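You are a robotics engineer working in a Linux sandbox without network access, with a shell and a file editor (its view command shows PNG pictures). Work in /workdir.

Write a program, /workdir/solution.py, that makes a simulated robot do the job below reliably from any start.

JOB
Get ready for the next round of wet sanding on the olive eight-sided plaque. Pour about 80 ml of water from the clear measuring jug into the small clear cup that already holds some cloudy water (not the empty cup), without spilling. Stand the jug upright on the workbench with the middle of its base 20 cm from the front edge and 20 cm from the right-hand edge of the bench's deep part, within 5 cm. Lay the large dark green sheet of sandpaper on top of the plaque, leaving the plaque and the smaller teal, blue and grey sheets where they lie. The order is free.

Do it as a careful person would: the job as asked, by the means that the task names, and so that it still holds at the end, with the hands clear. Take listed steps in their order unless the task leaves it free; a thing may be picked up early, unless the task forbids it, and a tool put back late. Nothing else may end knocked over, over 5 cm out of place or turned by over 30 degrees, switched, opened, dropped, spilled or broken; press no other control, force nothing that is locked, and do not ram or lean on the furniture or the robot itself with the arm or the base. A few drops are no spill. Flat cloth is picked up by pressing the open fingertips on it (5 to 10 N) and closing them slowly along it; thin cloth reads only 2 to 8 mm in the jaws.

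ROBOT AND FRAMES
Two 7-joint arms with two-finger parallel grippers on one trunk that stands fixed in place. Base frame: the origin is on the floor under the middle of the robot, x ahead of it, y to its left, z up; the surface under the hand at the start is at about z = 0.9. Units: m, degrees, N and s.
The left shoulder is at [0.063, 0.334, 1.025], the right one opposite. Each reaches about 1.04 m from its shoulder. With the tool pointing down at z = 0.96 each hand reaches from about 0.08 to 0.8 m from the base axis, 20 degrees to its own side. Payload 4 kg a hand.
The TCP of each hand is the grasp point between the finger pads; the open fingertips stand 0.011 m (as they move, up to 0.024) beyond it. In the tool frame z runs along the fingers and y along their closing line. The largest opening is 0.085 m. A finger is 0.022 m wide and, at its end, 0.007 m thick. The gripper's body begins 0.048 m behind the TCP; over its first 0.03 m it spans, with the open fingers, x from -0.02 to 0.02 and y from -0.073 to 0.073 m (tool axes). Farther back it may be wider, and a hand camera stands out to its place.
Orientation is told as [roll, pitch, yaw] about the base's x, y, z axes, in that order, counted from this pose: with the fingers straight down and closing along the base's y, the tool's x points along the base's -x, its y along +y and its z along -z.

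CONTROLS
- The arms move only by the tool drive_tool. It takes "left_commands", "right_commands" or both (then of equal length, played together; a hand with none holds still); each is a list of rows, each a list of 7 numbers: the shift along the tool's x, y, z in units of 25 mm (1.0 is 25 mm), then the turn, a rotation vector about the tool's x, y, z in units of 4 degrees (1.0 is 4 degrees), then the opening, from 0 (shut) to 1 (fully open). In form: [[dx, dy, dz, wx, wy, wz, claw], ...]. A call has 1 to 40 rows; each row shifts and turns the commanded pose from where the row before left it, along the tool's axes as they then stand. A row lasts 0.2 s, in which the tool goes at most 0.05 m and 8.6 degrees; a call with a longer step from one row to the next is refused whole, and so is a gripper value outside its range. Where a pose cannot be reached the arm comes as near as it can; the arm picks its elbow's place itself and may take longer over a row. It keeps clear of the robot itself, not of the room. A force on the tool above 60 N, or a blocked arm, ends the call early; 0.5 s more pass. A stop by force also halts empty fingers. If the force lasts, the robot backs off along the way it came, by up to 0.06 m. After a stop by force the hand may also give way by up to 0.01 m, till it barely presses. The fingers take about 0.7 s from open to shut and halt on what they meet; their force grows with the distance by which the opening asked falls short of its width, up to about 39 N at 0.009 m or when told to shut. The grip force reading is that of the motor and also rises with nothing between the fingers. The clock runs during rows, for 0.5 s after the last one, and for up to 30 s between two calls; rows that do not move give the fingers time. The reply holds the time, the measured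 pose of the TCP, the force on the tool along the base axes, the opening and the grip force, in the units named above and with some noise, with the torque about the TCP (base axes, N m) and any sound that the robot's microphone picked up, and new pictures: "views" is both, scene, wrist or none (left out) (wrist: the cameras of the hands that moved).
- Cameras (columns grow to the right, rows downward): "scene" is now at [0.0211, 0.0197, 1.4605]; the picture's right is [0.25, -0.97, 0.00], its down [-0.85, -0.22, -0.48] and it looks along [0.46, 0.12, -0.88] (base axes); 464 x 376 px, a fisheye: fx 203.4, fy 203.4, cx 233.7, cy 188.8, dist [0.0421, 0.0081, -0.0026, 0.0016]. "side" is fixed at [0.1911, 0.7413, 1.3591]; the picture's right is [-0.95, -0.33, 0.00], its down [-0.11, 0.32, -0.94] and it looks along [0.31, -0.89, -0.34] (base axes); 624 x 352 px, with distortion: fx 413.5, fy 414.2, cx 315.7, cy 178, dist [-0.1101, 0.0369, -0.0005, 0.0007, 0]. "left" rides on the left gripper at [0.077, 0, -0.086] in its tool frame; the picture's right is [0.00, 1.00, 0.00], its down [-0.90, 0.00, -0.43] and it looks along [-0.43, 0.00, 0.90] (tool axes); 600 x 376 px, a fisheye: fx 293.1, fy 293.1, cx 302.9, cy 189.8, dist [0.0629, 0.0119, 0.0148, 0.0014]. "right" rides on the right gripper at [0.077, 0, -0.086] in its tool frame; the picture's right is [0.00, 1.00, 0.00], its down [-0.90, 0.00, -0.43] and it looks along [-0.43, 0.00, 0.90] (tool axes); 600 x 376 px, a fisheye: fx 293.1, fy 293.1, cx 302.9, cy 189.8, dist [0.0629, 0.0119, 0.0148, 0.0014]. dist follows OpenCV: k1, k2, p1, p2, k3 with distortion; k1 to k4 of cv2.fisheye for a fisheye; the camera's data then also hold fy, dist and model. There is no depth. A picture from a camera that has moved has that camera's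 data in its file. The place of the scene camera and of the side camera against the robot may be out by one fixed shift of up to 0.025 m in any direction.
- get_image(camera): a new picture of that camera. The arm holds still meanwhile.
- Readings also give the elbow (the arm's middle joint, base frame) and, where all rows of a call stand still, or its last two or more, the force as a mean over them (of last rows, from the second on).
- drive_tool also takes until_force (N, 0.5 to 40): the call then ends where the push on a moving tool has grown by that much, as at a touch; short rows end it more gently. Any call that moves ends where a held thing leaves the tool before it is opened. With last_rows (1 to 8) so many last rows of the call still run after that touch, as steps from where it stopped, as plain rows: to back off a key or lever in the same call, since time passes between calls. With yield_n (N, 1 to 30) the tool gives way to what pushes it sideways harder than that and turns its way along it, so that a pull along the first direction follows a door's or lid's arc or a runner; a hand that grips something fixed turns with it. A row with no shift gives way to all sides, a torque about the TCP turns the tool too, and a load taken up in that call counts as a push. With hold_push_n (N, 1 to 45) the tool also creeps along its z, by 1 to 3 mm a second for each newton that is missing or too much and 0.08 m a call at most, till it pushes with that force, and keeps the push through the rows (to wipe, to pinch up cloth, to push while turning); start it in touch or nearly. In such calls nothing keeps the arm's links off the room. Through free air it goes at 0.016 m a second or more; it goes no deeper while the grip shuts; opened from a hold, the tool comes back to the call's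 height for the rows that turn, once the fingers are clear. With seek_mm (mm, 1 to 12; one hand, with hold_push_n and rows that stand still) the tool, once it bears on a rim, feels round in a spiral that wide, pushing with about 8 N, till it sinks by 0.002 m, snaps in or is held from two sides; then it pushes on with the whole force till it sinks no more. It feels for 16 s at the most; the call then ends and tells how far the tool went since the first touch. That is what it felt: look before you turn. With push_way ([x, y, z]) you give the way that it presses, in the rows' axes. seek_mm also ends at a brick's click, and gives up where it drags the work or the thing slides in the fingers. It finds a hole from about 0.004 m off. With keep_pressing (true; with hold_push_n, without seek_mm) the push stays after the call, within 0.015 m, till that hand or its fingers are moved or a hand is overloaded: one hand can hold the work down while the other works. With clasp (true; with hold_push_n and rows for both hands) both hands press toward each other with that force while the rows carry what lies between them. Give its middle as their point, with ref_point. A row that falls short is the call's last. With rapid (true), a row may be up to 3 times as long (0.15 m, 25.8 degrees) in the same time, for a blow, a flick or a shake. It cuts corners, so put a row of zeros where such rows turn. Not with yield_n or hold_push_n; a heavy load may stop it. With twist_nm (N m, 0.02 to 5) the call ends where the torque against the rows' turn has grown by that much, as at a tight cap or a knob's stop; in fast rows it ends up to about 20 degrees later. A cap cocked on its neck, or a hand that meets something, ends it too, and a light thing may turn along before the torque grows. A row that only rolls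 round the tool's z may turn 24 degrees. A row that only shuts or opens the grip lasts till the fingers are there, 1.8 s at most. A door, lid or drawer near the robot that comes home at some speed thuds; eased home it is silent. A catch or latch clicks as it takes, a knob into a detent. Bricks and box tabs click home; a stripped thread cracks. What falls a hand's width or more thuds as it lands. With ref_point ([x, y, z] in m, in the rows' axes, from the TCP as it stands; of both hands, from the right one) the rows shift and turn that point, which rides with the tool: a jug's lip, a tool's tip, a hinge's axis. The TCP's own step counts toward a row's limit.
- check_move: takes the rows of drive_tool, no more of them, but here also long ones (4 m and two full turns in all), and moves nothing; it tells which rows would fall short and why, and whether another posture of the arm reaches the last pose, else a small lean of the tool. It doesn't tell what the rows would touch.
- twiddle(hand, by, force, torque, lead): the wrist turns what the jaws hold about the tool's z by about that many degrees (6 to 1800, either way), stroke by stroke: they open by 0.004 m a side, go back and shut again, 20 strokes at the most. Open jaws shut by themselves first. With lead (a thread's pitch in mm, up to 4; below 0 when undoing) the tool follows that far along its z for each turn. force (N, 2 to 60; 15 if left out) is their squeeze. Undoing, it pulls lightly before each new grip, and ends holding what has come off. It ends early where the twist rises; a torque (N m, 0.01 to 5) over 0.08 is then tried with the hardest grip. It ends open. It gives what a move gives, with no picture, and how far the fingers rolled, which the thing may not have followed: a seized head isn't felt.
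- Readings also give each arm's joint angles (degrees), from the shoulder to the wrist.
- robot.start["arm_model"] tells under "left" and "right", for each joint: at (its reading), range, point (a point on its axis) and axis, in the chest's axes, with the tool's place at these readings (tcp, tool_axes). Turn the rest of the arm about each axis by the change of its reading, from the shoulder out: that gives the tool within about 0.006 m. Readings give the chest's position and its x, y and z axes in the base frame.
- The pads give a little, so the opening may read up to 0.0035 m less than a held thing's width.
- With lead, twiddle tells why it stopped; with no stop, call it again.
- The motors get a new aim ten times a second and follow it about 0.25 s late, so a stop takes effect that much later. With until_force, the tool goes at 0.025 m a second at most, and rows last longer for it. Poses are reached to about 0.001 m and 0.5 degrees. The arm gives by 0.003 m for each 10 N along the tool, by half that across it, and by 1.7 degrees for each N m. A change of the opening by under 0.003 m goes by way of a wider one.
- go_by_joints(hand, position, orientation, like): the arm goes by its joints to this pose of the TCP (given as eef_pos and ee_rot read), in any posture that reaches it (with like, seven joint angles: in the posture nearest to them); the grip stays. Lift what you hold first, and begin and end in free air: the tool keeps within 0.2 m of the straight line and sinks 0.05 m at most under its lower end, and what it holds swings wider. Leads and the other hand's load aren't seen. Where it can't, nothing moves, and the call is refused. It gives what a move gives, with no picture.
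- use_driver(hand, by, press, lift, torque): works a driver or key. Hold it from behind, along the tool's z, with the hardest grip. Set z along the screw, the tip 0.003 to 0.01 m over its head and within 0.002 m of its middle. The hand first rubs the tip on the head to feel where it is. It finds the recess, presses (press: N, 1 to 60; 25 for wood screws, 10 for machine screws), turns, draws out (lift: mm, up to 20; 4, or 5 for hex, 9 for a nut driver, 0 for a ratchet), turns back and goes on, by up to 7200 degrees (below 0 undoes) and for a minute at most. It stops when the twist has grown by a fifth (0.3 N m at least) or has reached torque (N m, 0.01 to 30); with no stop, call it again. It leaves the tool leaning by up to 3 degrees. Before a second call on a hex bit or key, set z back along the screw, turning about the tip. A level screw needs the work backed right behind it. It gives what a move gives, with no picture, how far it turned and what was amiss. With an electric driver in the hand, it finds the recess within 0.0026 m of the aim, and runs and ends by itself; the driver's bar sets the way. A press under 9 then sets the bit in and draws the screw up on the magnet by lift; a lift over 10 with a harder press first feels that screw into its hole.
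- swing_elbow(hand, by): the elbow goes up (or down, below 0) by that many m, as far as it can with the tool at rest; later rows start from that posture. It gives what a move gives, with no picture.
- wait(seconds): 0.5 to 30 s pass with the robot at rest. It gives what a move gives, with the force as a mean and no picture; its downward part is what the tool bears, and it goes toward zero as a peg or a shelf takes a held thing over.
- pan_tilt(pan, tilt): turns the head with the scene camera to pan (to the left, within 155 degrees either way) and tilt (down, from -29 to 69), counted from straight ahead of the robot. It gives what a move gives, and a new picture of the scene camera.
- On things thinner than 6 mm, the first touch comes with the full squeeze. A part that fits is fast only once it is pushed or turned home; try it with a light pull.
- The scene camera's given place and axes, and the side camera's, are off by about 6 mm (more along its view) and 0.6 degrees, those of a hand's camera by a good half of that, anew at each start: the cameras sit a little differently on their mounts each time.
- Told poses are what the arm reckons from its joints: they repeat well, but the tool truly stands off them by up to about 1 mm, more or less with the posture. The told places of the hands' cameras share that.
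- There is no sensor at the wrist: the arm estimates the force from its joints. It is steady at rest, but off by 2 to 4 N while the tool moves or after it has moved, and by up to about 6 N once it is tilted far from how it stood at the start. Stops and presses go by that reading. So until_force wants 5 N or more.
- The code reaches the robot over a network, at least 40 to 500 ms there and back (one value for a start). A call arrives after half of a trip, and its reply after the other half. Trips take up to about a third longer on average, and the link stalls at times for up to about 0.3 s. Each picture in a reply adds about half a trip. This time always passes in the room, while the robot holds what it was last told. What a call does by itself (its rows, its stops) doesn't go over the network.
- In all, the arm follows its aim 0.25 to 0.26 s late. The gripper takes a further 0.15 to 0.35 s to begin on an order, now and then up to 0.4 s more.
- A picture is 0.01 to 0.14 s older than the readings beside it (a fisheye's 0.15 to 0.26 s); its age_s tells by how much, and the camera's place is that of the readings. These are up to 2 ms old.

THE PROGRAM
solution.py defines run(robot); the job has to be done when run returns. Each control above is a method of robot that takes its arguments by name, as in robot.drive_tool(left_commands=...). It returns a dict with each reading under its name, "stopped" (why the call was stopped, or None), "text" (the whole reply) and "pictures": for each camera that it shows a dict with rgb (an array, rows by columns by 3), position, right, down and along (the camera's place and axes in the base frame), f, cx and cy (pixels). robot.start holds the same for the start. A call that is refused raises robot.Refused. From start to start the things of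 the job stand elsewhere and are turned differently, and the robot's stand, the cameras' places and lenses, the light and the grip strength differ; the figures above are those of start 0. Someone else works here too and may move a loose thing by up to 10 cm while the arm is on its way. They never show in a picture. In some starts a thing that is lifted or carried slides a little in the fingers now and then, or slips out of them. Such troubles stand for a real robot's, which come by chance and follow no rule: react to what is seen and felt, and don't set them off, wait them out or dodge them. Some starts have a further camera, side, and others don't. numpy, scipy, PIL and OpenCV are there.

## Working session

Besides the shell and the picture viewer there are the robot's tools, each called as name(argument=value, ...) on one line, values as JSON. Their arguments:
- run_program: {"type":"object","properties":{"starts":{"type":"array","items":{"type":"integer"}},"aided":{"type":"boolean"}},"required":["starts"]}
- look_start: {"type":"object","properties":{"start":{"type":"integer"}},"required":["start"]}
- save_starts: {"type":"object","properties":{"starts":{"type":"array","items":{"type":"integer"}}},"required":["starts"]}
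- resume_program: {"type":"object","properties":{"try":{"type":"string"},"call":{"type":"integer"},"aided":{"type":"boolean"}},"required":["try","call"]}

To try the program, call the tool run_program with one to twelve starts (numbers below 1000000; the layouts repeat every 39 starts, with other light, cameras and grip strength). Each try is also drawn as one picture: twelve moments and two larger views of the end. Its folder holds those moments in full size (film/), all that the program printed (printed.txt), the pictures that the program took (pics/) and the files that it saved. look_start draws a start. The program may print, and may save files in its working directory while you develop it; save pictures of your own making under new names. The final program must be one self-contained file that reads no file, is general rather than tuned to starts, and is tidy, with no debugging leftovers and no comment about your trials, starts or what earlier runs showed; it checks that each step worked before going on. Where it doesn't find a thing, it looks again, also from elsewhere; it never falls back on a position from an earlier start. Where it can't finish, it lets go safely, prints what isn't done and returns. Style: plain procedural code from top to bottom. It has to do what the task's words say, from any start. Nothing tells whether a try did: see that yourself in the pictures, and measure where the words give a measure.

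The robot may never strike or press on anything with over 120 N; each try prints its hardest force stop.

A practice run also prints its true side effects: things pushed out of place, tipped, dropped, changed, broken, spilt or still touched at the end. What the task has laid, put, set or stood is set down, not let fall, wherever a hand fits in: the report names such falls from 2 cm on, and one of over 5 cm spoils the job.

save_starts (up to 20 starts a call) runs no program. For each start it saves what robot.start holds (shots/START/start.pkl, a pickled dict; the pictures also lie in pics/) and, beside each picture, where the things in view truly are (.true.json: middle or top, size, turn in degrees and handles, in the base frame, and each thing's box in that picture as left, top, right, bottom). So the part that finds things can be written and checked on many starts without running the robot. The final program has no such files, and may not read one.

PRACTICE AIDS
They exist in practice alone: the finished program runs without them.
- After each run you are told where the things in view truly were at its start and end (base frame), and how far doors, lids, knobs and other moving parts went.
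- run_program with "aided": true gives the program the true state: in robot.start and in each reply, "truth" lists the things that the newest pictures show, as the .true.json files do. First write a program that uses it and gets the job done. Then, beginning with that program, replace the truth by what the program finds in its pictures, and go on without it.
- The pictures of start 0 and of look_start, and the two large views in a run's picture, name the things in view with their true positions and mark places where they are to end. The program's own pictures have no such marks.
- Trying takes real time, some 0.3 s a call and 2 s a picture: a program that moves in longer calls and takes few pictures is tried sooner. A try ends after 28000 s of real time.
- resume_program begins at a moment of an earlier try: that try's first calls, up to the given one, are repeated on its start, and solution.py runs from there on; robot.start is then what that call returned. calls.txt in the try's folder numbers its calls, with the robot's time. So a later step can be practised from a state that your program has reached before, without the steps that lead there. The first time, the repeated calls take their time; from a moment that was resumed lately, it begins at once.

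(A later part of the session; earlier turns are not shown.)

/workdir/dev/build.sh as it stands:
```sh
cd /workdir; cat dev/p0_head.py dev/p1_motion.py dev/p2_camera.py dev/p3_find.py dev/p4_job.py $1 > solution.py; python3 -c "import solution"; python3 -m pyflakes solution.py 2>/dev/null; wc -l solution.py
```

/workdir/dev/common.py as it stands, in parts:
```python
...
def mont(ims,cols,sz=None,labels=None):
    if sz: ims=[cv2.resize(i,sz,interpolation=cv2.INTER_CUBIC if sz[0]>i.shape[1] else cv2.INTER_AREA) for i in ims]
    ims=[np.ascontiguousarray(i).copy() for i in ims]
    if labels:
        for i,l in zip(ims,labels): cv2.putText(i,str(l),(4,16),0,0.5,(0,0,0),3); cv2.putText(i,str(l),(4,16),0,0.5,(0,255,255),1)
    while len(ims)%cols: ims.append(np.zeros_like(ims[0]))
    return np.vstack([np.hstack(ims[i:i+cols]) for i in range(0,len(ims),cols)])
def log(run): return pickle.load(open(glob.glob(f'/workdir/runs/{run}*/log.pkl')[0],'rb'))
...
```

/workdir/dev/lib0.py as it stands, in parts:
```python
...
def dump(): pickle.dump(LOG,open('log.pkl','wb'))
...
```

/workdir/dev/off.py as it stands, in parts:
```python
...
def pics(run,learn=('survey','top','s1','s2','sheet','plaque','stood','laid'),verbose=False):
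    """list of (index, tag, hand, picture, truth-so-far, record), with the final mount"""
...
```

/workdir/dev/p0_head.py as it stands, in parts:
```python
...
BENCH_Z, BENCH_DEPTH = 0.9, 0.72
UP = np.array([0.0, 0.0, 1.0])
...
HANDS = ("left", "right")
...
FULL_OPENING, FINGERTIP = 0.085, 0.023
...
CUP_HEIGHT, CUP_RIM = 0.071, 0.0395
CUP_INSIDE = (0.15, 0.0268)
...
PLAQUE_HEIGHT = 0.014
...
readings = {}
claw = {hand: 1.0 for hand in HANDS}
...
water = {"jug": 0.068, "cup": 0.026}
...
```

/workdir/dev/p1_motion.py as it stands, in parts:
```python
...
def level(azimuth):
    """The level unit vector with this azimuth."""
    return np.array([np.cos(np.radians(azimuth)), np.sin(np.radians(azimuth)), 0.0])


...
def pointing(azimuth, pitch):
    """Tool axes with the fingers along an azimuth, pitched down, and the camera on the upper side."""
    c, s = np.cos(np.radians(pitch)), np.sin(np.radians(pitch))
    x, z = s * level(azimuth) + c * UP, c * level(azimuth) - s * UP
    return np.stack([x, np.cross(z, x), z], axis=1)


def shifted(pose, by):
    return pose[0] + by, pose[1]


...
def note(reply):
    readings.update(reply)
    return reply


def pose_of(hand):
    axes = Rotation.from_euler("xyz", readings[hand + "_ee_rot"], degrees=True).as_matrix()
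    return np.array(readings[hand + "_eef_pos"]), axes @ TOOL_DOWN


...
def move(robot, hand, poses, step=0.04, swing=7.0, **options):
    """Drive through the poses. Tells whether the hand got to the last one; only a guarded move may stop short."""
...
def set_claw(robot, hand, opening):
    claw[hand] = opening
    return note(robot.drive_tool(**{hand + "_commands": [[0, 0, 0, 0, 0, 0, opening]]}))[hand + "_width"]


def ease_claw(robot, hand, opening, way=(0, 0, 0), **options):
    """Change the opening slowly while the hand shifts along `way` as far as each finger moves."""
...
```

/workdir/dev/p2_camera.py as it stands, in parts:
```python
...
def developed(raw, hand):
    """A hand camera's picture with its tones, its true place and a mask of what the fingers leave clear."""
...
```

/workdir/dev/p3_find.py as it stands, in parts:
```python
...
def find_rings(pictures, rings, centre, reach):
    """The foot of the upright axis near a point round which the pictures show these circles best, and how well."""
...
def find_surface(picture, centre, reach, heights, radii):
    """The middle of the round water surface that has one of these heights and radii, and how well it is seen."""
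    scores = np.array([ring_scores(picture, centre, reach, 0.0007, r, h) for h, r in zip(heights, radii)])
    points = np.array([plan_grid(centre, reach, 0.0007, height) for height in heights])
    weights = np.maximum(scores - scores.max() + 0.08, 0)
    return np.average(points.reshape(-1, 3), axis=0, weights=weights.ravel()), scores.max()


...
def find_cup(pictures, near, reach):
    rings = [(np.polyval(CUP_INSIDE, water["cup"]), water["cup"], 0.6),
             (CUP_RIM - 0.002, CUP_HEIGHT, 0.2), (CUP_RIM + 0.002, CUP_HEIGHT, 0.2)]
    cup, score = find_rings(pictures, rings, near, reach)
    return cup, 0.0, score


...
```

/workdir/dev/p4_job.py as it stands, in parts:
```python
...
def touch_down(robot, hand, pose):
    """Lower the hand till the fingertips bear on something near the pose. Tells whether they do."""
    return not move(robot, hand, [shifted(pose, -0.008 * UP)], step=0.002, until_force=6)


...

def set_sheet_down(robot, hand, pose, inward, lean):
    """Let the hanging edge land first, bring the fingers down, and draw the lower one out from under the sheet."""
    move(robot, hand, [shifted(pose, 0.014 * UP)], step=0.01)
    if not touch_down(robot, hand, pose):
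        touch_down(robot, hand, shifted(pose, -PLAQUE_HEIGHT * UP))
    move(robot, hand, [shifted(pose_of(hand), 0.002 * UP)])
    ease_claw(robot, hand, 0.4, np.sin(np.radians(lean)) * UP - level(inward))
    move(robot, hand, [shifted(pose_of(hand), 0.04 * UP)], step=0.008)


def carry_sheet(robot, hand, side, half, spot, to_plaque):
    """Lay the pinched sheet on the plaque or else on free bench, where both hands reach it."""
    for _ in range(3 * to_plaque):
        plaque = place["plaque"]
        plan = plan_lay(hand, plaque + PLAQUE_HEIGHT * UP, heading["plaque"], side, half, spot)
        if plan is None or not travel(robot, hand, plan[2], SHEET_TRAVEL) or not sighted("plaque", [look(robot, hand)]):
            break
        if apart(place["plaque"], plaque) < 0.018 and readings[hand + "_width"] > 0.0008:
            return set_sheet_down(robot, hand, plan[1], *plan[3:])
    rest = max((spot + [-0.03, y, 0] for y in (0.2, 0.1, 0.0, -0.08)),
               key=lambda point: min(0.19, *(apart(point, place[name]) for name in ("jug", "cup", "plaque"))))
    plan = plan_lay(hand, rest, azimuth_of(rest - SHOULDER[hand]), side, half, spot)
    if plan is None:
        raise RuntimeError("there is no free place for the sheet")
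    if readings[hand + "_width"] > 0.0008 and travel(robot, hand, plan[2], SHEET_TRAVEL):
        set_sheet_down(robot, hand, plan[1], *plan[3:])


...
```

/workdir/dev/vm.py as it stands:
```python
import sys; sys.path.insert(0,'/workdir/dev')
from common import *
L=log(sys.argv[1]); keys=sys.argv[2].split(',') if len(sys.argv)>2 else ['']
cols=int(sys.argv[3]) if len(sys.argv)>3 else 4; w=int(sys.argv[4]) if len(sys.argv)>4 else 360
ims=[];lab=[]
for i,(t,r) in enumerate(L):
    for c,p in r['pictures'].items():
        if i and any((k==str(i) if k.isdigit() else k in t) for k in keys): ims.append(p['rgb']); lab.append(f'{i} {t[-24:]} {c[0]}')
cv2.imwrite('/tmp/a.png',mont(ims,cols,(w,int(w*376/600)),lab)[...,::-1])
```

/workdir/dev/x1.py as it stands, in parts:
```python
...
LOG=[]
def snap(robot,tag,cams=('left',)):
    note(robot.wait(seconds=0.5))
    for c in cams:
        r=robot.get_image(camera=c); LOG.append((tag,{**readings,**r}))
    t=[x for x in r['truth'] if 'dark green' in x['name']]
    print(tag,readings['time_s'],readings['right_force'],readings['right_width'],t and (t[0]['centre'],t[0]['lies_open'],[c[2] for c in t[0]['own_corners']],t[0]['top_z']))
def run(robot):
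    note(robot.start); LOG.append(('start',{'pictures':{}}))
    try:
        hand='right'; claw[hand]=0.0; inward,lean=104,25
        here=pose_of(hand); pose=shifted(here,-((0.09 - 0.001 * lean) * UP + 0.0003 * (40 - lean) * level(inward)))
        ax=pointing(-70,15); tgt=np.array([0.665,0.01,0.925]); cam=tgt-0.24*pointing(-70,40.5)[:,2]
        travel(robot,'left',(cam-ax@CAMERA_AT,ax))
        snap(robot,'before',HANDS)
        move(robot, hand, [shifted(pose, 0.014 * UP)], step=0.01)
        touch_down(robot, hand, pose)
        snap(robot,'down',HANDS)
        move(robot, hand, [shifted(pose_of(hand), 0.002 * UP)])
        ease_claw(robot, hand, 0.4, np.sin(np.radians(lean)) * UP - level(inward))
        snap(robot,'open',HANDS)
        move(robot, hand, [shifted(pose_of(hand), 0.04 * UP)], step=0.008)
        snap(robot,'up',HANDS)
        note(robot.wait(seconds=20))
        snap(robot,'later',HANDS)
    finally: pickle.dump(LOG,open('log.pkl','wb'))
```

resume_program(try="011_start51", call=221, aided=true)

```text
start 51: the program ran to its end; ended at 544 s after 24 calls; force stops 0; side effects: none; picture: runs/012_start51/film.png
truly, at the start (base frame, m): measuring jug middle [0.513, 0.298, 0.962], turned -6.0 degrees; clear plastic water cup middle [0.804, 0.039, 0.936], turned -138.0 degrees; workbench top [0.64, 0.512, 0.9], turned -90.0 degrees; dark green eight-hundred-grit sandpaper middle [0.769, -0.297, 0.902], its own corners [[0.753, -0.214, 0.905], [0.691, -0.325, 0.904], [0.785, -0.374, 0.9], [0.851, -0.263, 0.9]], 100% lying open; green resin and wood plaque middle [0.658, 0.037, 0.907], turned -178.0 degrees
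truly, at the end (base frame, m): measuring jug middle [0.484, 0.055, 0.962], turned -15.0 degrees; clear plastic water cup middle [0.804, 0.039, 0.936], turned -138.0 degrees; workbench top [0.64, 0.512, 0.9], turned -90.0 degrees; dark green eight-hundred-grit sandpaper middle [0.645, 0.025, 0.921], its own corners [[0.566, 0.05, 0.924], [0.641, -0.049, 0.938], [0.71, -0.002, 0.942], [0.657, 0.11, 0.915]], 96% lying open; green resin and wood plaque middle [0.658, 0.037, 0.907], turned -178.0 degrees; olive sandpaper scrap middle [0.764, -0.179, 0.901], its own corners [[0.751, -0.154, 0.902], [0.773, -0.208, 0.901], [0.783, -0.193, 0.901], [0.783, -0.193, 0.901]], 100% lying open; dark slate three-twenty-grit sandpaper middle [0.734, -0.2, 0.901], its own corners [[0.686, -0.169, 0.902], [0.712, -0.254, 0.901], [0.783, -0.226, 0.901], [0.755, -0.151, 0.902]], 100% lying open; worn teal two-forty-grit sandpaper middle [0.761, -0.199, 0.9], its own corners [[0.708, -0.166, 0.9], [0.741, -0.252, 0.9], [0.808, -0.232, 0.9], [0.779, -0.147, 0.9]], 100% lying open; narrow twelve-hundred-grit sandpaper strip middle [0.913, 0.046, 0.903], its own corners [[0.863, 0.049, 0.902], [0.881, 0.022, 0.901], [0.952, 0.046, 0.902], [0.956, 0.065, 0.903]], 100% lying open; grey four-hundred-grit sandpaper middle [0.917, 0.057, 0.9], its own corners [[0.876, 0.112, 0.9], [0.875, 0.018, 0.9], [0.951, -0.004, 0.9], [0.966, 0.098, 0.9]], 100% lying open; black fifteen-hundred-grit sandpaper middle [0.925, 0.073, 0.901], its own corners [[0.869, 0.111, 0.901], [0.864, 0.043, 0.901], [0.986, 0.021, 0.901], [0.98, 0.119, 0.901]], 100% lying open; curled shiny blue two-thousand-grit sandpaper middle [0.929, -0.143, 0.903], its own corners [[0.856, -0.165, 0.903], [0.91, -0.225, 0.9], [0.91, -0.225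, 0.9], [0.957, -0.07, 0.905]], 100% lying open; dark blue thousand-grit sandpaper middle [0.929, 0.082, 0.902], its own corners [[0.895, 0.11, 0.902], [0.859, 0.051, 0.902], [0.959, 0.045, 0.902], [0.996, 0.116, 0.904]], 100% lying open
truly, parts that move: blue scale tare button slides from 0 (shut) to 2 (open) mm: -0 at the start, -0 to -0 on the way, -0 at the end; pink scale power button slides from 0 (shut) to 2 (open) mm: -0 at the start, -0 to -0 on the way, -0 at the end
before 501.2 [-2.3, 2.9, -1.1] 0.002 ([0.642, 0.022, 1.004], 0.64, [1.015, 0.967, 0.994, 1.075], 1.075)
down 507.1 [-0.5, 1.6, 0.3] 0.002 ([0.644, 0.021, 0.942], 0.7, [0.952, 0.914, 0.938, 1.008], 1.008)
open 517.9 [-3.2, 2.1, 0.1] 0.0339 ([0.645, 0.025, 0.921], 0.96, [0.924, 0.938, 0.942, 0.915], 0.942)
up 521.4 [-0.7, 3.2, 0.3] 0.0339 ([0.645, 0.025, 0.921], 0.96, [0.924, 0.938, 0.942, 0.915], 0.942)
later 543.7 [-1.7, 1.7, -0.3] 0.0339 ([0.645, 0.025, 0.921], 0.96, [0.924, 0.938, 0.942, 0.915], 0.942)
```

```bash
cd /workdir && python3 dev/vm.py 012 before,down,open,up 4 450
```

```text
(no output)
```

View /tmp/a.png

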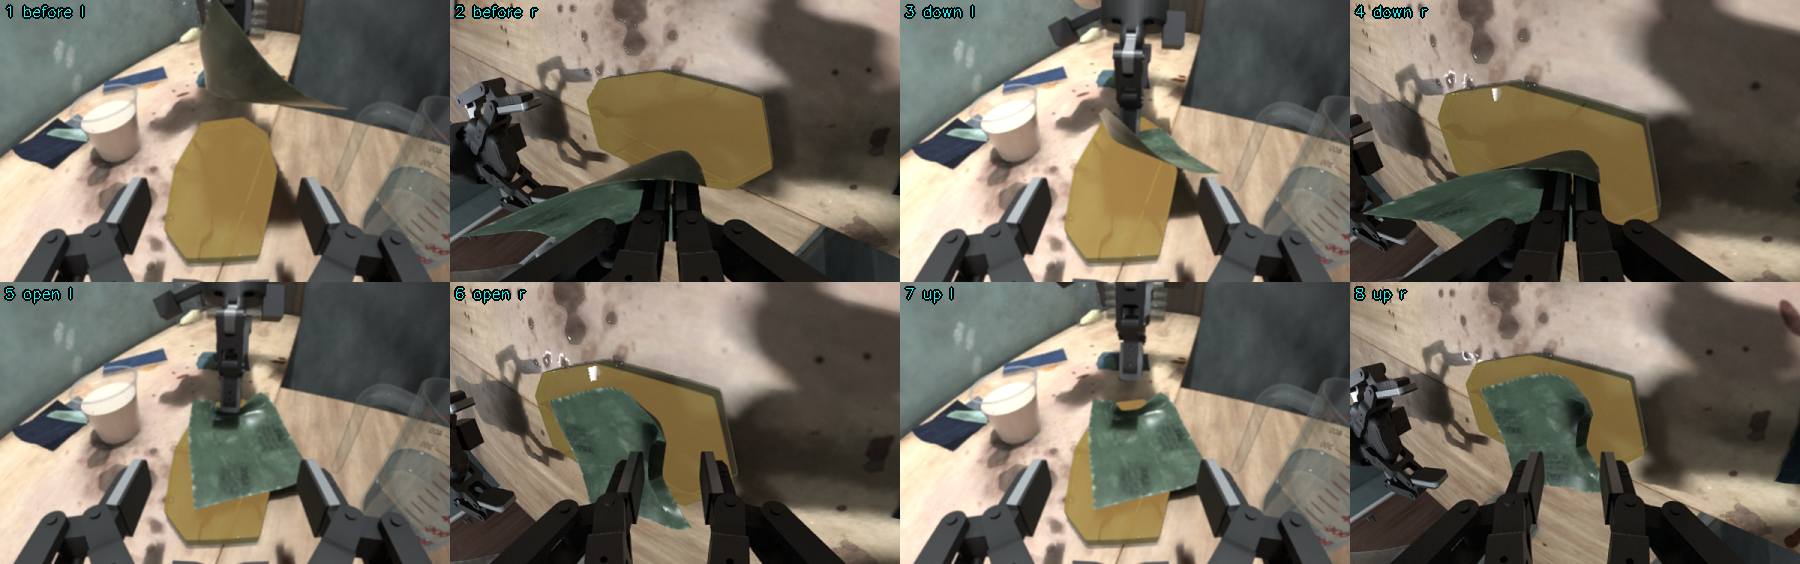

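```bash
cd /workdir && tail -n 12 runs/012_start51/calls.txt; python3 - <<'E'
s=open('/workdir/dev/x1.py').read()
head=s[:s.index('def run')]
open('/workdir/dev/x0.py','w').write(head)
open('/workdir/dev/x2.py','w').write(head+'''def run(robot):
    note(robot.start); LOG.append(('start',{'pictures':{}}))
    try:
        hand='right'; claw[hand]=0.4; inward,lean=104,25
        set_claw(robot,hand,0.0)
        ax=pointing(inward+90,90) if pose_of(hand)[1][:,0]@level(inward+90)>0 else pointing(inward-90,90)
        c=np.array([0.645,0.025,0.914])
        for d in (0.025,0.042):
            pose=(c-d*level(122)+FINGERTIP*UP,ax)
            print(move(robot,hand,[shifted(pose,0.04*UP)]))
            move(robot,hand,[shifted(pose,0.01*UP)],step=0.006)
            touch_down(robot,hand,pose)
            snap(robot,'pat',HANDS)
            move(robot, hand, [shifted(pose_of(hand), 0.04 * UP)], step=0.008)
            snap(robot,'up',HANDS)
    finally: pickle.dump(LOG,open('log.pkl','wb'))
''')
E
sh dev/build.sh dev/x2.py
```

```text
234 516.8 s drive_tool
235 517.9 s wait
236 518.1 s get_image
237 518.3 s get_image
238 520.3 s drive_tool
239 521.4 s wait
240 521.6 s get_image
241 521.8 s get_image
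242 542.6 s wait
243 543.7 s wait
244 543.9 s get_image
245 544.1 s get_image
895 solution.py
```

resume_program(try="012_start51", call=239, aided=true)

```text
start 51: the program ran to its end; ended at 544 s after 21 calls; force stops 0; side effects: none; picture: runs/013_start51/film.png
truly, at the start (base frame, m): measuring jug middle [0.513, 0.298, 0.962], turned -6.0 degrees; clear plastic water cup middle [0.804, 0.039, 0.936], turned -138.0 degrees; workbench top [0.64, 0.512, 0.9], turned -90.0 degrees; dark green eight-hundred-grit sandpaper middle [0.769, -0.297, 0.902], its own corners [[0.753, -0.214, 0.905], [0.691, -0.325, 0.904], [0.785, -0.374, 0.9], [0.851, -0.263, 0.9]], 100% lying open; green resin and wood plaque middle [0.658, 0.037, 0.907], turned -178.0 degrees
truly, at the end (base frame, m): measuring jug middle [0.484, 0.055, 0.962], turned -15.0 degrees; clear plastic water cup middle [0.804, 0.039, 0.936], turned -138.0 degrees; workbench top [0.64, 0.512, 0.9], turned -90.0 degrees; dark green eight-hundred-grit sandpaper middle [0.641, 0.031, 0.918], its own corners [[0.559, 0.052, 0.918], [0.637, -0.045, 0.934], [0.715, 0.009, 0.925], [0.647, 0.118, 0.914]], 100% lying open; green resin and wood plaque middle [0.658, 0.037, 0.907], turned -178.0 degrees; olive sandpaper scrap middle [0.764, -0.179, 0.901], its own corners [[0.751, -0.154, 0.902], [0.773, -0.208, 0.901], [0.783, -0.193, 0.901], [0.783, -0.193, 0.901]], 100% lying open; dark slate three-twenty-grit sandpaper middle [0.734, -0.2, 0.901], its own corners [[0.686, -0.169, 0.902], [0.712, -0.254, 0.901], [0.783, -0.226, 0.901], [0.755, -0.151, 0.902]], 100% lying open; worn teal two-forty-grit sandpaper middle [0.761, -0.199, 0.9], its own corners [[0.708,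 -0.166, 0.9], [0.741, -0.252, 0.9], [0.808, -0.232, 0.9], [0.779, -0.147, 0.9]], 100% lying open; narrow twelve-hundred-grit sandpaper strip middle [0.913, 0.046, 0.903], its own corners [[0.863, 0.049, 0.902], [0.881, 0.022, 0.901], [0.952, 0.046, 0.902], [0.956, 0.065, 0.903]], 100% lying open; grey four-hundred-grit sandpaper middle [0.917, 0.057, 0.9], its own corners [[0.876, 0.112, 0.9], [0.875, 0.018, 0.9], [0.951, -0.004, 0.9], [0.966, 0.098, 0.9]], 100% lying open; black fifteen-hundred-grit sandpaper middle [0.925, 0.073, 0.901], its own corners [[0.869, 0.111, 0.901], [0.864, 0.043, 0.901], [0.986, 0.021, 0.901], [0.98, 0.119, 0.901]], 100% lying open; dark blue thousand-grit sandpaper middle [0.929, 0.082, 0.902], its own corners [[0.895, 0.11, 0.902], [0.859, 0.051, 0.902], [0.959, 0.045, 0.902], [0.996, 0.116, 0.904]], 100% lying open; curled shiny blue two-thousand-grit sandpaper middle [0.929, -0.143, 0.903], its own corners [[0.856, -0.165, 0.903], [0.91, -0.225, 0.9], [0.91, -0.225, 0.9], [0.957, -0.07, 0.905]], 100% lying open
truly, parts that move: blue scale tare button slides from 0 (shut) to 2 (open) mm: -0 at the start, -0 to -0 on the way, -0 at the end; pink scale power button slides from 0 (shut) to 2 (open) mm: -0 at the start, -0 to -0 on the way, -0 at the end
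True
pat 529.6 [-2.0, 3.2, 0.7] 0.0 ([0.645, 0.024, 0.922], 0.97, [0.926, 0.923, 0.942, 0.932], 0.942)
up 533.1 [-0.7, 1.7, 0.1] 0.0 ([0.645, 0.025, 0.921], 0.97, [0.923, 0.938, 0.942, 0.915], 0.942)
True
pat 539.5 [-1.2, 2.0, 2.5] 0.0 ([0.641, 0.03, 0.93], 0.99, [0.939, 0.924, 0.919, 0.958], 0.958)
up 543.2 [-2.0, 0.9, -0.7] 0.0 ([0.641, 0.031, 0.918], 1.0, [0.918, 0.934, 0.925, 0.914], 0.934)
```

```bash
cd /workdir; python3 dev/vm.py 013 pat,up 4 450
```

```text
(no output)
```

View /tmp/a.png

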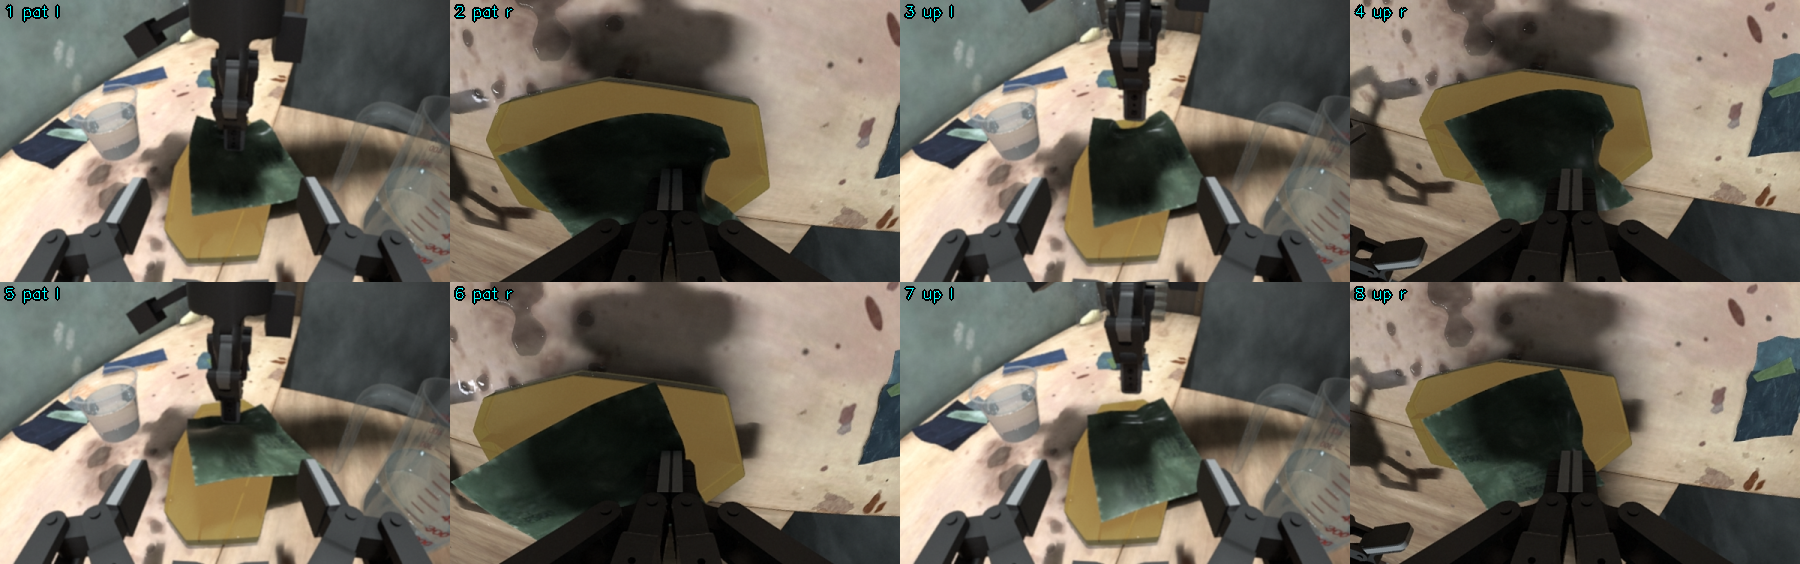

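```bash
cd /workdir && python3 - <<'E'
import sys; sys.path.insert(0,'/workdir/dev')
from common import *
ims=[];lab=[]
for run,idx in (('012',(1,3,5,7,9)),('013',(1,3,5,7))):
    L=log(run)
    for i in idx:
        ims.append(L[i][1]['pictures']['left']['rgb'][100:230,85:215]); lab.append(f'{run} {i}')
cv2.imwrite('/tmp/a.png',mont(ims,5,(300,300),lab)[...,::-1])
E
```

```text
(no output)
```

View /tmp/a.png

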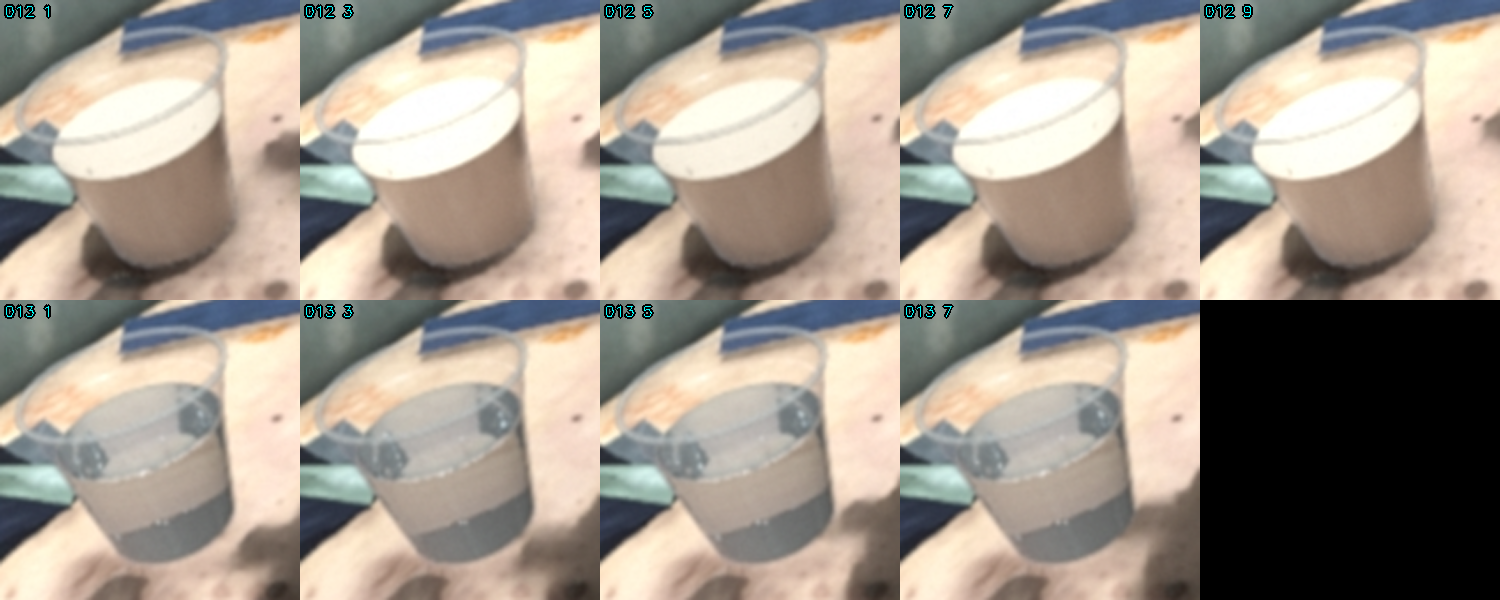

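```bash
cd /workdir && python3 - <<'E'
exec(open('/workdir/dev/off.py').read())
P=pics('011_start51')
cup=np.array([0.804,0.039,0.9]); heights = np.arange(0.02, 0.065, 0.001)
for run,idx in (('012',(1,5)),('013',(1,3,5,7))):
    L=log(run)
    for i in idx:
        readings.update(L[i][1]); picture=developed(L[i][1]['pictures']['left'],'left')
        rim, rim_score = find_rings([picture], [(CUP_RIM + side, CUP_HEIGHT, 0.5) for side in (-0.002, 0.002)], cup, 0.008)
        surface, score = find_surface(picture, rim, 0.0014, heights, np.polyval(CUP_INSIDE, heights))
        water['cup']=0.05
        print(run,i,rim,round(rim_score,2),surface,round(score,2),1e6 * np.pi * (np.polyval(CUP_INSIDE, surface[2] - BENCH_Z)**3 - CUP_INSIDE[1]**3) / (3 * CUP_INSIDE[0]),find_cup([picture],cup,0.1))
E
```

```text
012 1 [0.8019 0.0405 0.9   ] 0.57 [0.8021 0.0404 0.951 ] 0.85 151.03949014328617 (array([0.8033, 0.0397, 0.9   ]), 0.0, np.float32(0.72795206))
012 5 [0.8019 0.0405 0.9   ] 0.58 [0.8022 0.0405 0.9509] 0.85 150.69234042919587 (array([0.8033, 0.0397, 0.9   ]), 0.0, np.float32(0.7306268))
013 1 [0.8033 0.0397 0.9   ] 0.54 [0.8033 0.0397 0.9485] 0.66 141.99875069898692 (array([0.802, 0.041, 0.9  ]), 0.0, np.float32(0.5852462))
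013 3 [0.8033 0.0397 0.9   ] 0.54 [0.8033 0.0396 0.9487] 0.66 142.47059521254775 (array([0.802 , 0.0403, 0.9   ]), 0.0, np.float32(0.5874021))
013 5 [0.8033 0.0397 0.9   ] 0.54 [0.8033 0.0397 0.9486] 0.66 142.3274522570003 (array([0.802, 0.041, 0.9  ]), 0.0, np.float32(0.58829415))
013 7 [0.8033 0.0397 0.9   ] 0.54 [0.8033 0.0396 0.9486] 0.66 142.1463595034809 (array([0.802, 0.041, 0.9  ]), 0.0, np.float32(0.5805164))
```

```bash
cd /workdir && python3 - <<'E'
p='dev/p4_job.py'; s=open(p).read()
a=s.index('def set_sheet_down('); b=s.index('def carry_sheet(')
s=s[:a]+'''def set_sheet_down(robot, hand, pose, inward, lean):
    """Bring the fingers down, draw the outer one away from the sheet, and pat flat the ridge that the pinch leaves."""
    move(robot, hand, [shifted(pose, 0.014 * UP)], step=0.01)
    if not touch_down(robot, hand, pose):
        touch_down(robot, hand, shifted(pose, -PLAQUE_HEIGHT * UP))
    ridge = shifted(pose_of(hand), -0.003 * level(inward))
    move(robot, hand, [shifted(pose_of(hand), 0.002 * UP)])
    ease_claw(robot, hand, 0.4, np.sin(np.radians(lean)) * UP - level(inward))
    move(robot, hand, [shifted(pose_of(hand), 0.045 * UP)], step=0.008)
    set_claw(robot, hand, 0.0)
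    move(robot, hand, [shifted(ridge, 0.045 * UP), shifted(ridge, 0.008 * UP)], step=0.008)
    touch_down(robot, hand, ridge)
    move(robot, hand, [shifted(ridge, 0.06 * UP)], step=0.008)


'''+s[b:]
open(p,'w').write(s)
E
sh dev/build.sh dev/shim.py
```

```text
928 solution.py
```

run_program(starts=[58,69,67,72,68,70], aided=true)

```text
start 58: the program ran to its end; ended at 311 s after 146 calls; force stops 0; side effects: none; picture: runs/014_start58/film.png
truly, at the start (base frame, m): measuring jug middle [0.369, 0.24, 0.962], turned 28.0 degrees; clear plastic water cup middle [0.616, -0.082, 0.936], turned -66.0 degrees; workbench top [0.59, 0.463, 0.9], turned -90.0 degrees; dark green eight-hundred-grit sandpaper middle [0.72, -0.346, 0.902], its own corners [[0.703, -0.264, 0.905], [0.641, -0.374, 0.904], [0.735, -0.424, 0.9], [0.801, -0.313, 0.9]], 100% lying open; green resin and wood plaque middle [0.724, 0.259, 0.907], turned -145.0 degrees
truly, at the end (base frame, m): measuring jug middle [0.443, 0.007, 0.962], turned -19.0 degrees; clear plastic water cup middle [0.616, -0.082, 0.936], turned -66.0 degrees; workbench top [0.59, 0.463, 0.9], turned -90.0 degrees; dark green eight-hundred-grit sandpaper middle [0.731, 0.261, 0.917], its own corners [[0.745, 0.344, 0.917], [0.65, 0.261, 0.925], [0.717, 0.185, 0.926], [0.819, 0.262, 0.913]], 100% lying open; green resin and wood plaque middle [0.724, 0.259, 0.907], turned -145.0 degrees; lid middle [0.727, -0.611, 1.048], turned 98.0 degrees; lid middle [0.78, -0.535, 1.048], turned 98.0 degrees; tub of white pearl powder middle [0.727, -0.611, 1.035], turned 98.0 degrees; lid middle [0.723, -0.609, 1.018], turned 51.0 degrees; tub of cream glow powder middle [0.78, -0.535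, 1.035], turned 98.0 degrees; lid middle [0.782, -0.535, 1.018], turned 51.0 degrees; empty clear tub middle [0.723, -0.609, 1.005], turned 51.0 degrees; dark slate three-twenty-grit sandpaper middle [0.684, -0.25, 0.901], its own corners [[0.638, -0.217, 0.902], [0.659, -0.303, 0.901], [0.732, -0.279, 0.901], [0.707, -0.203, 0.902]], 100% lying open; lid middle [0.725, -0.609, 0.988], turned 4.0 degrees; empty clear tub middle [0.782, -0.535, 1.005], turned 51.0 degrees; lid middle [0.782, -0.536, 0.988], turned 4.0 degrees
truly, parts that move: blue scale tare button slides from 0 (shut) to 2 (open) mm: -0 at the start, -0 to -0 on the way, -0 at the end; pink scale power button slides from 0 (shut) to 2 (open) mm: -0 at the start, -0 to -0 on the way, -0 at the end

start 69: the program ran to its end; ended at 491 s after 199 calls; force stops 0; side effects: none; picture: runs/014_start69/film.png
truly, at the start (base frame, m): measuring jug middle [0.35, -0.097, 0.962], turned -80.0 degrees; clear plastic water cup middle [0.602, -0.14, 0.936], turned -121.0 degrees; workbench top [0.59, 0.463, 0.9], turned -90.0 degrees; dark green eight-hundred-grit sandpaper middle [0.72, -0.346, 0.902], its own corners [[0.703, -0.264, 0.905], [0.641, -0.374, 0.904], [0.735, -0.424, 0.9], [0.801, -0.313, 0.9]], 100% lying open; green resin and wood plaque middle [0.677, 0.063, 0.907], turned -160.0 degrees; dark slate three-twenty-grit sandpaper middle [0.684, -0.251, 0.901], its own corners [[0.638, -0.217, 0.902], [0.659, -0.303, 0.9], [0.732, -0.28, 0.901], [0.708, -0.203, 0.902]], 100% lying open; worn teal two-forty-grit sandpaper middle [0.711, -0.249, 0.9], its own corners [[0.658, -0.217, 0.9], [0.692, -0.302, 0.9], [0.759, -0.281, 0.9], [0.729, -0.197, 0.9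]], 100% lying open; olive sandpaper scrap middle [0.715, -0.233, 0.901], its own corners [[0.705, -0.206, 0.902], [0.722, -0.262, 0.901], [0.733, -0.248, 0.901], [0.733, -0.248, 0.901]], 100% lying open
truly, at the end (base frame, m): measuring jug middle [0.443, 0.009, 0.962], turned -19.0 degrees; clear plastic water cup middle [0.602, -0.14, 0.936], turned -122.0 degrees; workbench top [0.59, 0.463, 0.9], turned -90.0 degrees; dark green eight-hundred-grit sandpaper middle [0.678, 0.064, 0.92], its own corners [[0.599, 0.082, 0.931], [0.672, -0.007, 0.944], [0.751, 0.044, 0.917], [0.682, 0.15, 0.914]], 96% lying open; green resin and wood plaque middle [0.677, 0.063, 0.907], turned -160.0 degrees; lid middle [0.727, -0.611, 1.048], turned 98.0 degrees; lid middle [0.78, -0.535, 1.048], turned 98.0 degrees; tub of white pearl powder middle [0.727, -0.611, 1.035], turned 98.0 degrees; lid middle [0.723, -0.609, 1.018], turned 51.0 degrees; tub of cream glow powder middle [0.78, -0.535, 1.035], turned 98.0 degrees; lid middle [0.782, -0.535, 1.018], turned 51.0 degrees; empty clear tub middle [0.723, -0.609, 1.005], turned 51.0 degrees; dark slate three-twenty-grit sandpaper middle [0.682, -0.25, 0.901], its own corners [[0.641, -0.211, 0.902], [0.65, -0.299, 0.901], [0.725, -0.286, 0.901], [0.712, -0.206, 0.902]], 100% lying open; lid middle [0.725, -0.609, 0.988], turned 4.0 degrees; empty clear tub middle [0.782, -0.535, 1.005], turned 51.0 degrees; lid middle [0.782, -0.536, 0.988], turned 4.0 degrees
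truly, parts that move: blue scale tare button slides from 0 (shut) to 2 (open) mm: -0 at the start, -0 to -0 on the way, -0 at the end; pink scale power button slides from 0 (shut) to 2 (open) mm: -0 at the start, -0 to -0 on the way, -0 at the end

start 67: the program ran to its end; ended at 345 s after 148 calls; force stops 0; side effects: none; picture: runs/014_start67/film.png
truly, at the start (base frame, m): measuring jug middle [0.439, -0.126, 0.962], turned 36.0 degrees; clear plastic water cup middle [0.754, 0.001, 0.936], turned -145.0 degrees; workbench top [0.64, 0.462, 0.9], turned -90.0 degrees; dark green eight-hundred-grit sandpaper middle [0.769, -0.347, 0.902], its own corners [[0.753, -0.264, 0.905], [0.691, -0.375, 0.904], [0.785, -0.424, 0.9], [0.851, -0.313, 0.9]], 100% lying open; green resin and wood plaque middle [0.732, 0.276, 0.907], turned -15.0 degrees
truly, at the end (base frame, m): measuring jug middle [0.488, 0.006, 0.962], turned -22.0 degrees; clear plastic water cup middle [0.754, 0.001, 0.936], turned -145.0 degrees; workbench top [0.64, 0.462, 0.9], turned -90.0 degrees; dark green eight-hundred-grit sandpaper middle [0.734, 0.3, 0.919], its own corners [[0.763, 0.378, 0.919], [0.657, 0.311, 0.93], [0.705, 0.23, 0.921], [0.819, 0.284, 0.915]], 100% lying open; green resin and wood plaque middle [0.729, 0.275, 0.907], turned -15.0 degrees; lid middle [0.777, -0.611, 1.048], turned 98.0 degrees; tub of white pearl powder middle [0.777, -0.611, 1.035], turned 98.0 degrees; lid middle [0.773, -0.61, 1.018], turned 51.0 degrees; lid middle [0.83, -0.536, 1.048], turned 98.0 degrees; dark slate three-twenty-grit sandpaper middle [0.734, -0.251, 0.901], its own corners [[0.688, -0.217, 0.902], [0.709, -0.303, 0.901], [0.782, -0.28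, 0.901], [0.758, -0.203, 0.902]], 100% lying open; tub of cream glow powder middle [0.83, -0.536, 1.035], turned 98.0 degrees; empty clear tub middle [0.773, -0.61, 1.005], turned 51.0 degrees; lid middle [0.832, -0.535, 1.018], turned 51.0 degrees; lid middle [0.775, -0.609, 0.988], turned 4.0 degrees; empty clear tub middle [0.832, -0.535, 1.005], turned 51.0 degrees; empty clear tub middle [0.775, -0.609, 0.974], turned 4.0 degrees
truly, parts that move: blue scale tare button slides from 0 (shut) to 2 (open) mm: -0 at the start, -0 to -0 on the way, -0 at the end; pink scale power button slides from 0 (shut) to 2 (open) mm: -0 at the start, -0 to -0 on the way, -0 at the end

start 72: the program ran to its end; ended at 365 s after 150 calls; force stops 0; side effects: none; picture: runs/014_start72/film.png
truly, at the start (base frame, m): measuring jug middle [0.637, -0.031, 0.962], turned -93.0 degrees; clear plastic water cup middle [0.675, -0.167, 0.936], turned -8.0 degrees; workbench top [0.64, 0.412, 0.9], turned -90.0 degrees; dark green eight-hundred-grit sandpaper middle [0.769, -0.397, 0.902], its own corners [[0.753, -0.314, 0.905], [0.691, -0.425, 0.904], [0.785, -0.474, 0.9], [0.851, -0.363, 0.9]], 100% lying open; green resin and wood plaque middle [0.809, 0.126, 0.907], turned -96.0 degrees
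truly, at the end (base frame, m): measuring jug middle [0.493, -0.043, 0.962], turned -22.0 degrees; clear plastic water cup middle [0.675, -0.167, 0.936], turned -8.0 degrees; workbench top [0.64, 0.412, 0.9], turned -90.0 degrees; dark green eight-hundred-grit sandpaper middle [0.798, 0.098, 0.92], its own corners [[0.879, 0.12, 0.917], [0.763, 0.167, 0.934], [0.723, 0.082, 0.917], [0.834, 0.02, 0.917]], 100% lying open; green resin and wood plaque middle [0.806, 0.126, 0.907], turned -96.0 degrees; dark slate three-twenty-grit sandpaper middle [0.737, -0.3, 0.901], its own corners [[0.687, -0.273, 0.902], [0.719, -0.356, 0.901], [0.788, -0.323, 0.901], [0.754, -0.25, 0.902]], 100% lying open; blue six-sided coaster middle [0.615, 0.78, 0.905], turned -75.0 degrees; worn teal two-forty-grit sandpaper middle [0.763, -0.298, 0.9], its own corners [[0.709, -0.268, 0.9], [0.746, -0.352, 0.9], [0.812, -0.328, 0.9], [0.779, -0.245, 0.9]], 100% lying open; olive sandpaper scrap middle [0.768, -0.277, 0.901], its own corners [[0.756, -0.252, 0.902], [0.776, -0.307, 0.901], [0.787, -0.291, 0.901], [0.787, -0.291, 0.901]], 100% lying open; lid middle [0.83, -0.586, 1.048], turned 98.0 degrees; lid middle [0.777, -0.661, 1.048], turned 98.0 degrees; tub of cream glow powder middle [0.83, -0.586, 1.035], turned 98.0 degrees; tub of white pearl powder middle [0.777, -0.661, 1.035], turned 98.0 degrees; lid middle [0.773, -0.66, 1.018], turned 51.0 degrees; blue scale tare button middle [0.751, 0.538, 0.929], slid to -0.0 (shut 0.0, open 0.002); lid middle [0.832, -0.585, 1.018], turned 51.0 degrees
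truly, parts that move: blue scale tare button slides from 0 (shut) to 2 (open) mm: -0 at the start, -0 to -0 on the way, -0 at the end; pink scale power button slides from 0 (shut) to 2 (open) mm: -0 at the start, -0 to -0 on the way, -0 at the end

start 68: the program ran to its end; ended at 440 s after 176 calls; force stops 0; side effects: none; picture: runs/014_start68/film.png
truly, at the start (base frame, m): measuring jug middle [0.748, -0.026, 0.962], turned -80.0 degrees; clear plastic water cup middle [0.855, -0.19, 0.936], turned -8.0 degrees; workbench top [0.64, 0.463, 0.9], turned -90.0 degrees; dark green eight-hundred-grit sandpaper middle [0.77, -0.346, 0.902], its own corners [[0.753, -0.264, 0.905], [0.691, -0.374, 0.904], [0.785, -0.424, 0.9], [0.851, -0.313, 0.9]], 100% lying open; green resin and wood plaque middle [0.863, 0.319, 0.907], turned -80.0 degrees
truly, at the end (base frame, m): measuring jug middle [0.492, 0.005, 0.962], turned -24.0 degrees; clear plastic water cup middle [0.855, -0.19, 0.936], turned -8.0 degrees; workbench top [0.64, 0.463, 0.9], turned -90.0 degrees; dark green eight-hundred-grit sandpaper middle [0.865, 0.313, 0.917], its own corners [[0.911, 0.383, 0.919], [0.792, 0.343, 0.922], [0.822, 0.251, 0.929], [0.945, 0.279, 0.912]], 100% lying open; green resin and wood plaque middle [0.863, 0.319, 0.907], turned -80.0 degrees; lid middle [0.777, -0.611, 1.048], turned 98.0 degrees; tub of white pearl powder middle [0.777, -0.611, 1.035], turned 98.0 degrees; lid middle [0.773, -0.609, 1.018], turned 51.0 degrees; lid middle [0.83, -0.535, 1.048], turned 98.0 degrees; dark slate three-twenty-grit sandpaper middle [0.734, -0.25, 0.901], its own corners [[0.686, -0.22, 0.902], [0.713, -0.304, 0.901], [0.784, -0.275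, 0.901], [0.754, -0.2, 0.902]], 100% lying open; tub of cream glow powder middle [0.83, -0.535, 1.035], turned 98.0 degrees; empty clear tub middle [0.773, -0.609, 1.005], turned 51.0 degrees; lid middle [0.832, -0.535, 1.018], turned 51.0 degrees; lid middle [0.775, -0.609, 0.988], turned 4.0 degrees; empty clear tub middle [0.832, -0.535, 1.005], turned 51.0 degrees; empty clear tub middle [0.775, -0.609, 0.974], turned 4.0 degrees
truly, parts that move: blue scale tare button slides from 0 (shut) to 2 (open) mm: -0 at the start, -0 to -0 on the way, -0 at the end; pink scale power button slides from 0 (shut) to 2 (open) mm: -0 at the start, -0 to -0 on the way, -0 at the end

start 70: the program ran to its end; ended at 327 s after 145 calls; force stops 0; side effects: none; picture: runs/014_start70/film.png
truly, at the start (base frame, m): measuring jug middle [0.498, 0.121, 0.962], turned -154.0 degrees; clear plastic water cup middle [0.764, -0.18, 0.936], turned 91.0 degrees; workbench top [0.64, 0.413, 0.9], turned -90.0 degrees; dark green eight-hundred-grit sandpaper middle [0.77, -0.396, 0.902], its own corners [[0.753, -0.314, 0.905], [0.691, -0.424, 0.904], [0.785, -0.474, 0.9], [0.851, -0.363, 0.9]], 100% lying open; green resin and wood plaque middle [0.712, -0.016, 0.907], turned -102.0 degrees
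truly, at the end (base frame, m): measuring jug middle [0.497, -0.043, 0.962], turned -16.0 degrees; clear plastic water cup middle [0.764, -0.18, 0.936], turned 91.0 degrees; workbench top [0.64, 0.413, 0.9], turned -90.0 degrees; dark green eight-hundred-grit sandpaper middle [0.712, -0.009, 0.918], its own corners [[0.761, 0.06, 0.916], [0.64, 0.025, 0.924], [0.666, -0.069, 0.927], [0.792, -0.045, 0.914]], 100% lying open; green resin and wood plaque middle [0.712, -0.016, 0.907], turned -102.0 degrees; dark slate three-twenty-grit sandpaper middle [0.735, -0.3, 0.901], its own corners [[0.688, -0.267, 0.902], [0.71, -0.352, 0.901], [0.783, -0.328, 0.901], [0.758, -0.252, 0.902]], 100% lying open; blue six-sided coaster middle [0.615, 0.78, 0.905], turned -75.0 degrees; worn teal two-forty-grit sandpaper middle [0.762, -0.298, 0.9], its own corners [[0.709, -0.266, 0.9], [0.742, -0.352, 0.9], [0.809, -0.331, 0.9], [0.78, -0.246, 0.9]], 100% lying open; olive sandpaper scrap middle [0.766, -0.283, 0.901], its own corners [[0.755, -0.257, 0.902], [0.773, -0.312, 0.901], [0.784, -0.297, 0.901], [0.784, -0.297, 0.901]], 100% lying open; lid middle [0.777, -0.661, 1.048], turned 98.0 degrees; lid middle [0.83, -0.585, 1.048], turned 98.0 degrees; tub of white pearl powder middle [0.777, -0.661, 1.035], turned 98.0 degrees; tub of cream glow powder middle [0.83, -0.585, 1.035], turned 98.0 degrees; lid middle [0.773, -0.659, 1.018], turned 51.0 degrees; lid middle [0.832, -0.585, 1.018], turned 51.0 degrees; empty clear tub middle [0.773, -0.659, 1.005], turned 51.0 degrees
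truly, parts that move: blue scale tare button slides from 0 (shut) to 2 (open) mm: -0 at the start, -0 to -0 on the way, -0 at the end; pink scale power button slides from 0 (shut) to 2 (open) mm: -0 at the start, -0 to -0 on the way, -0 at the end
```

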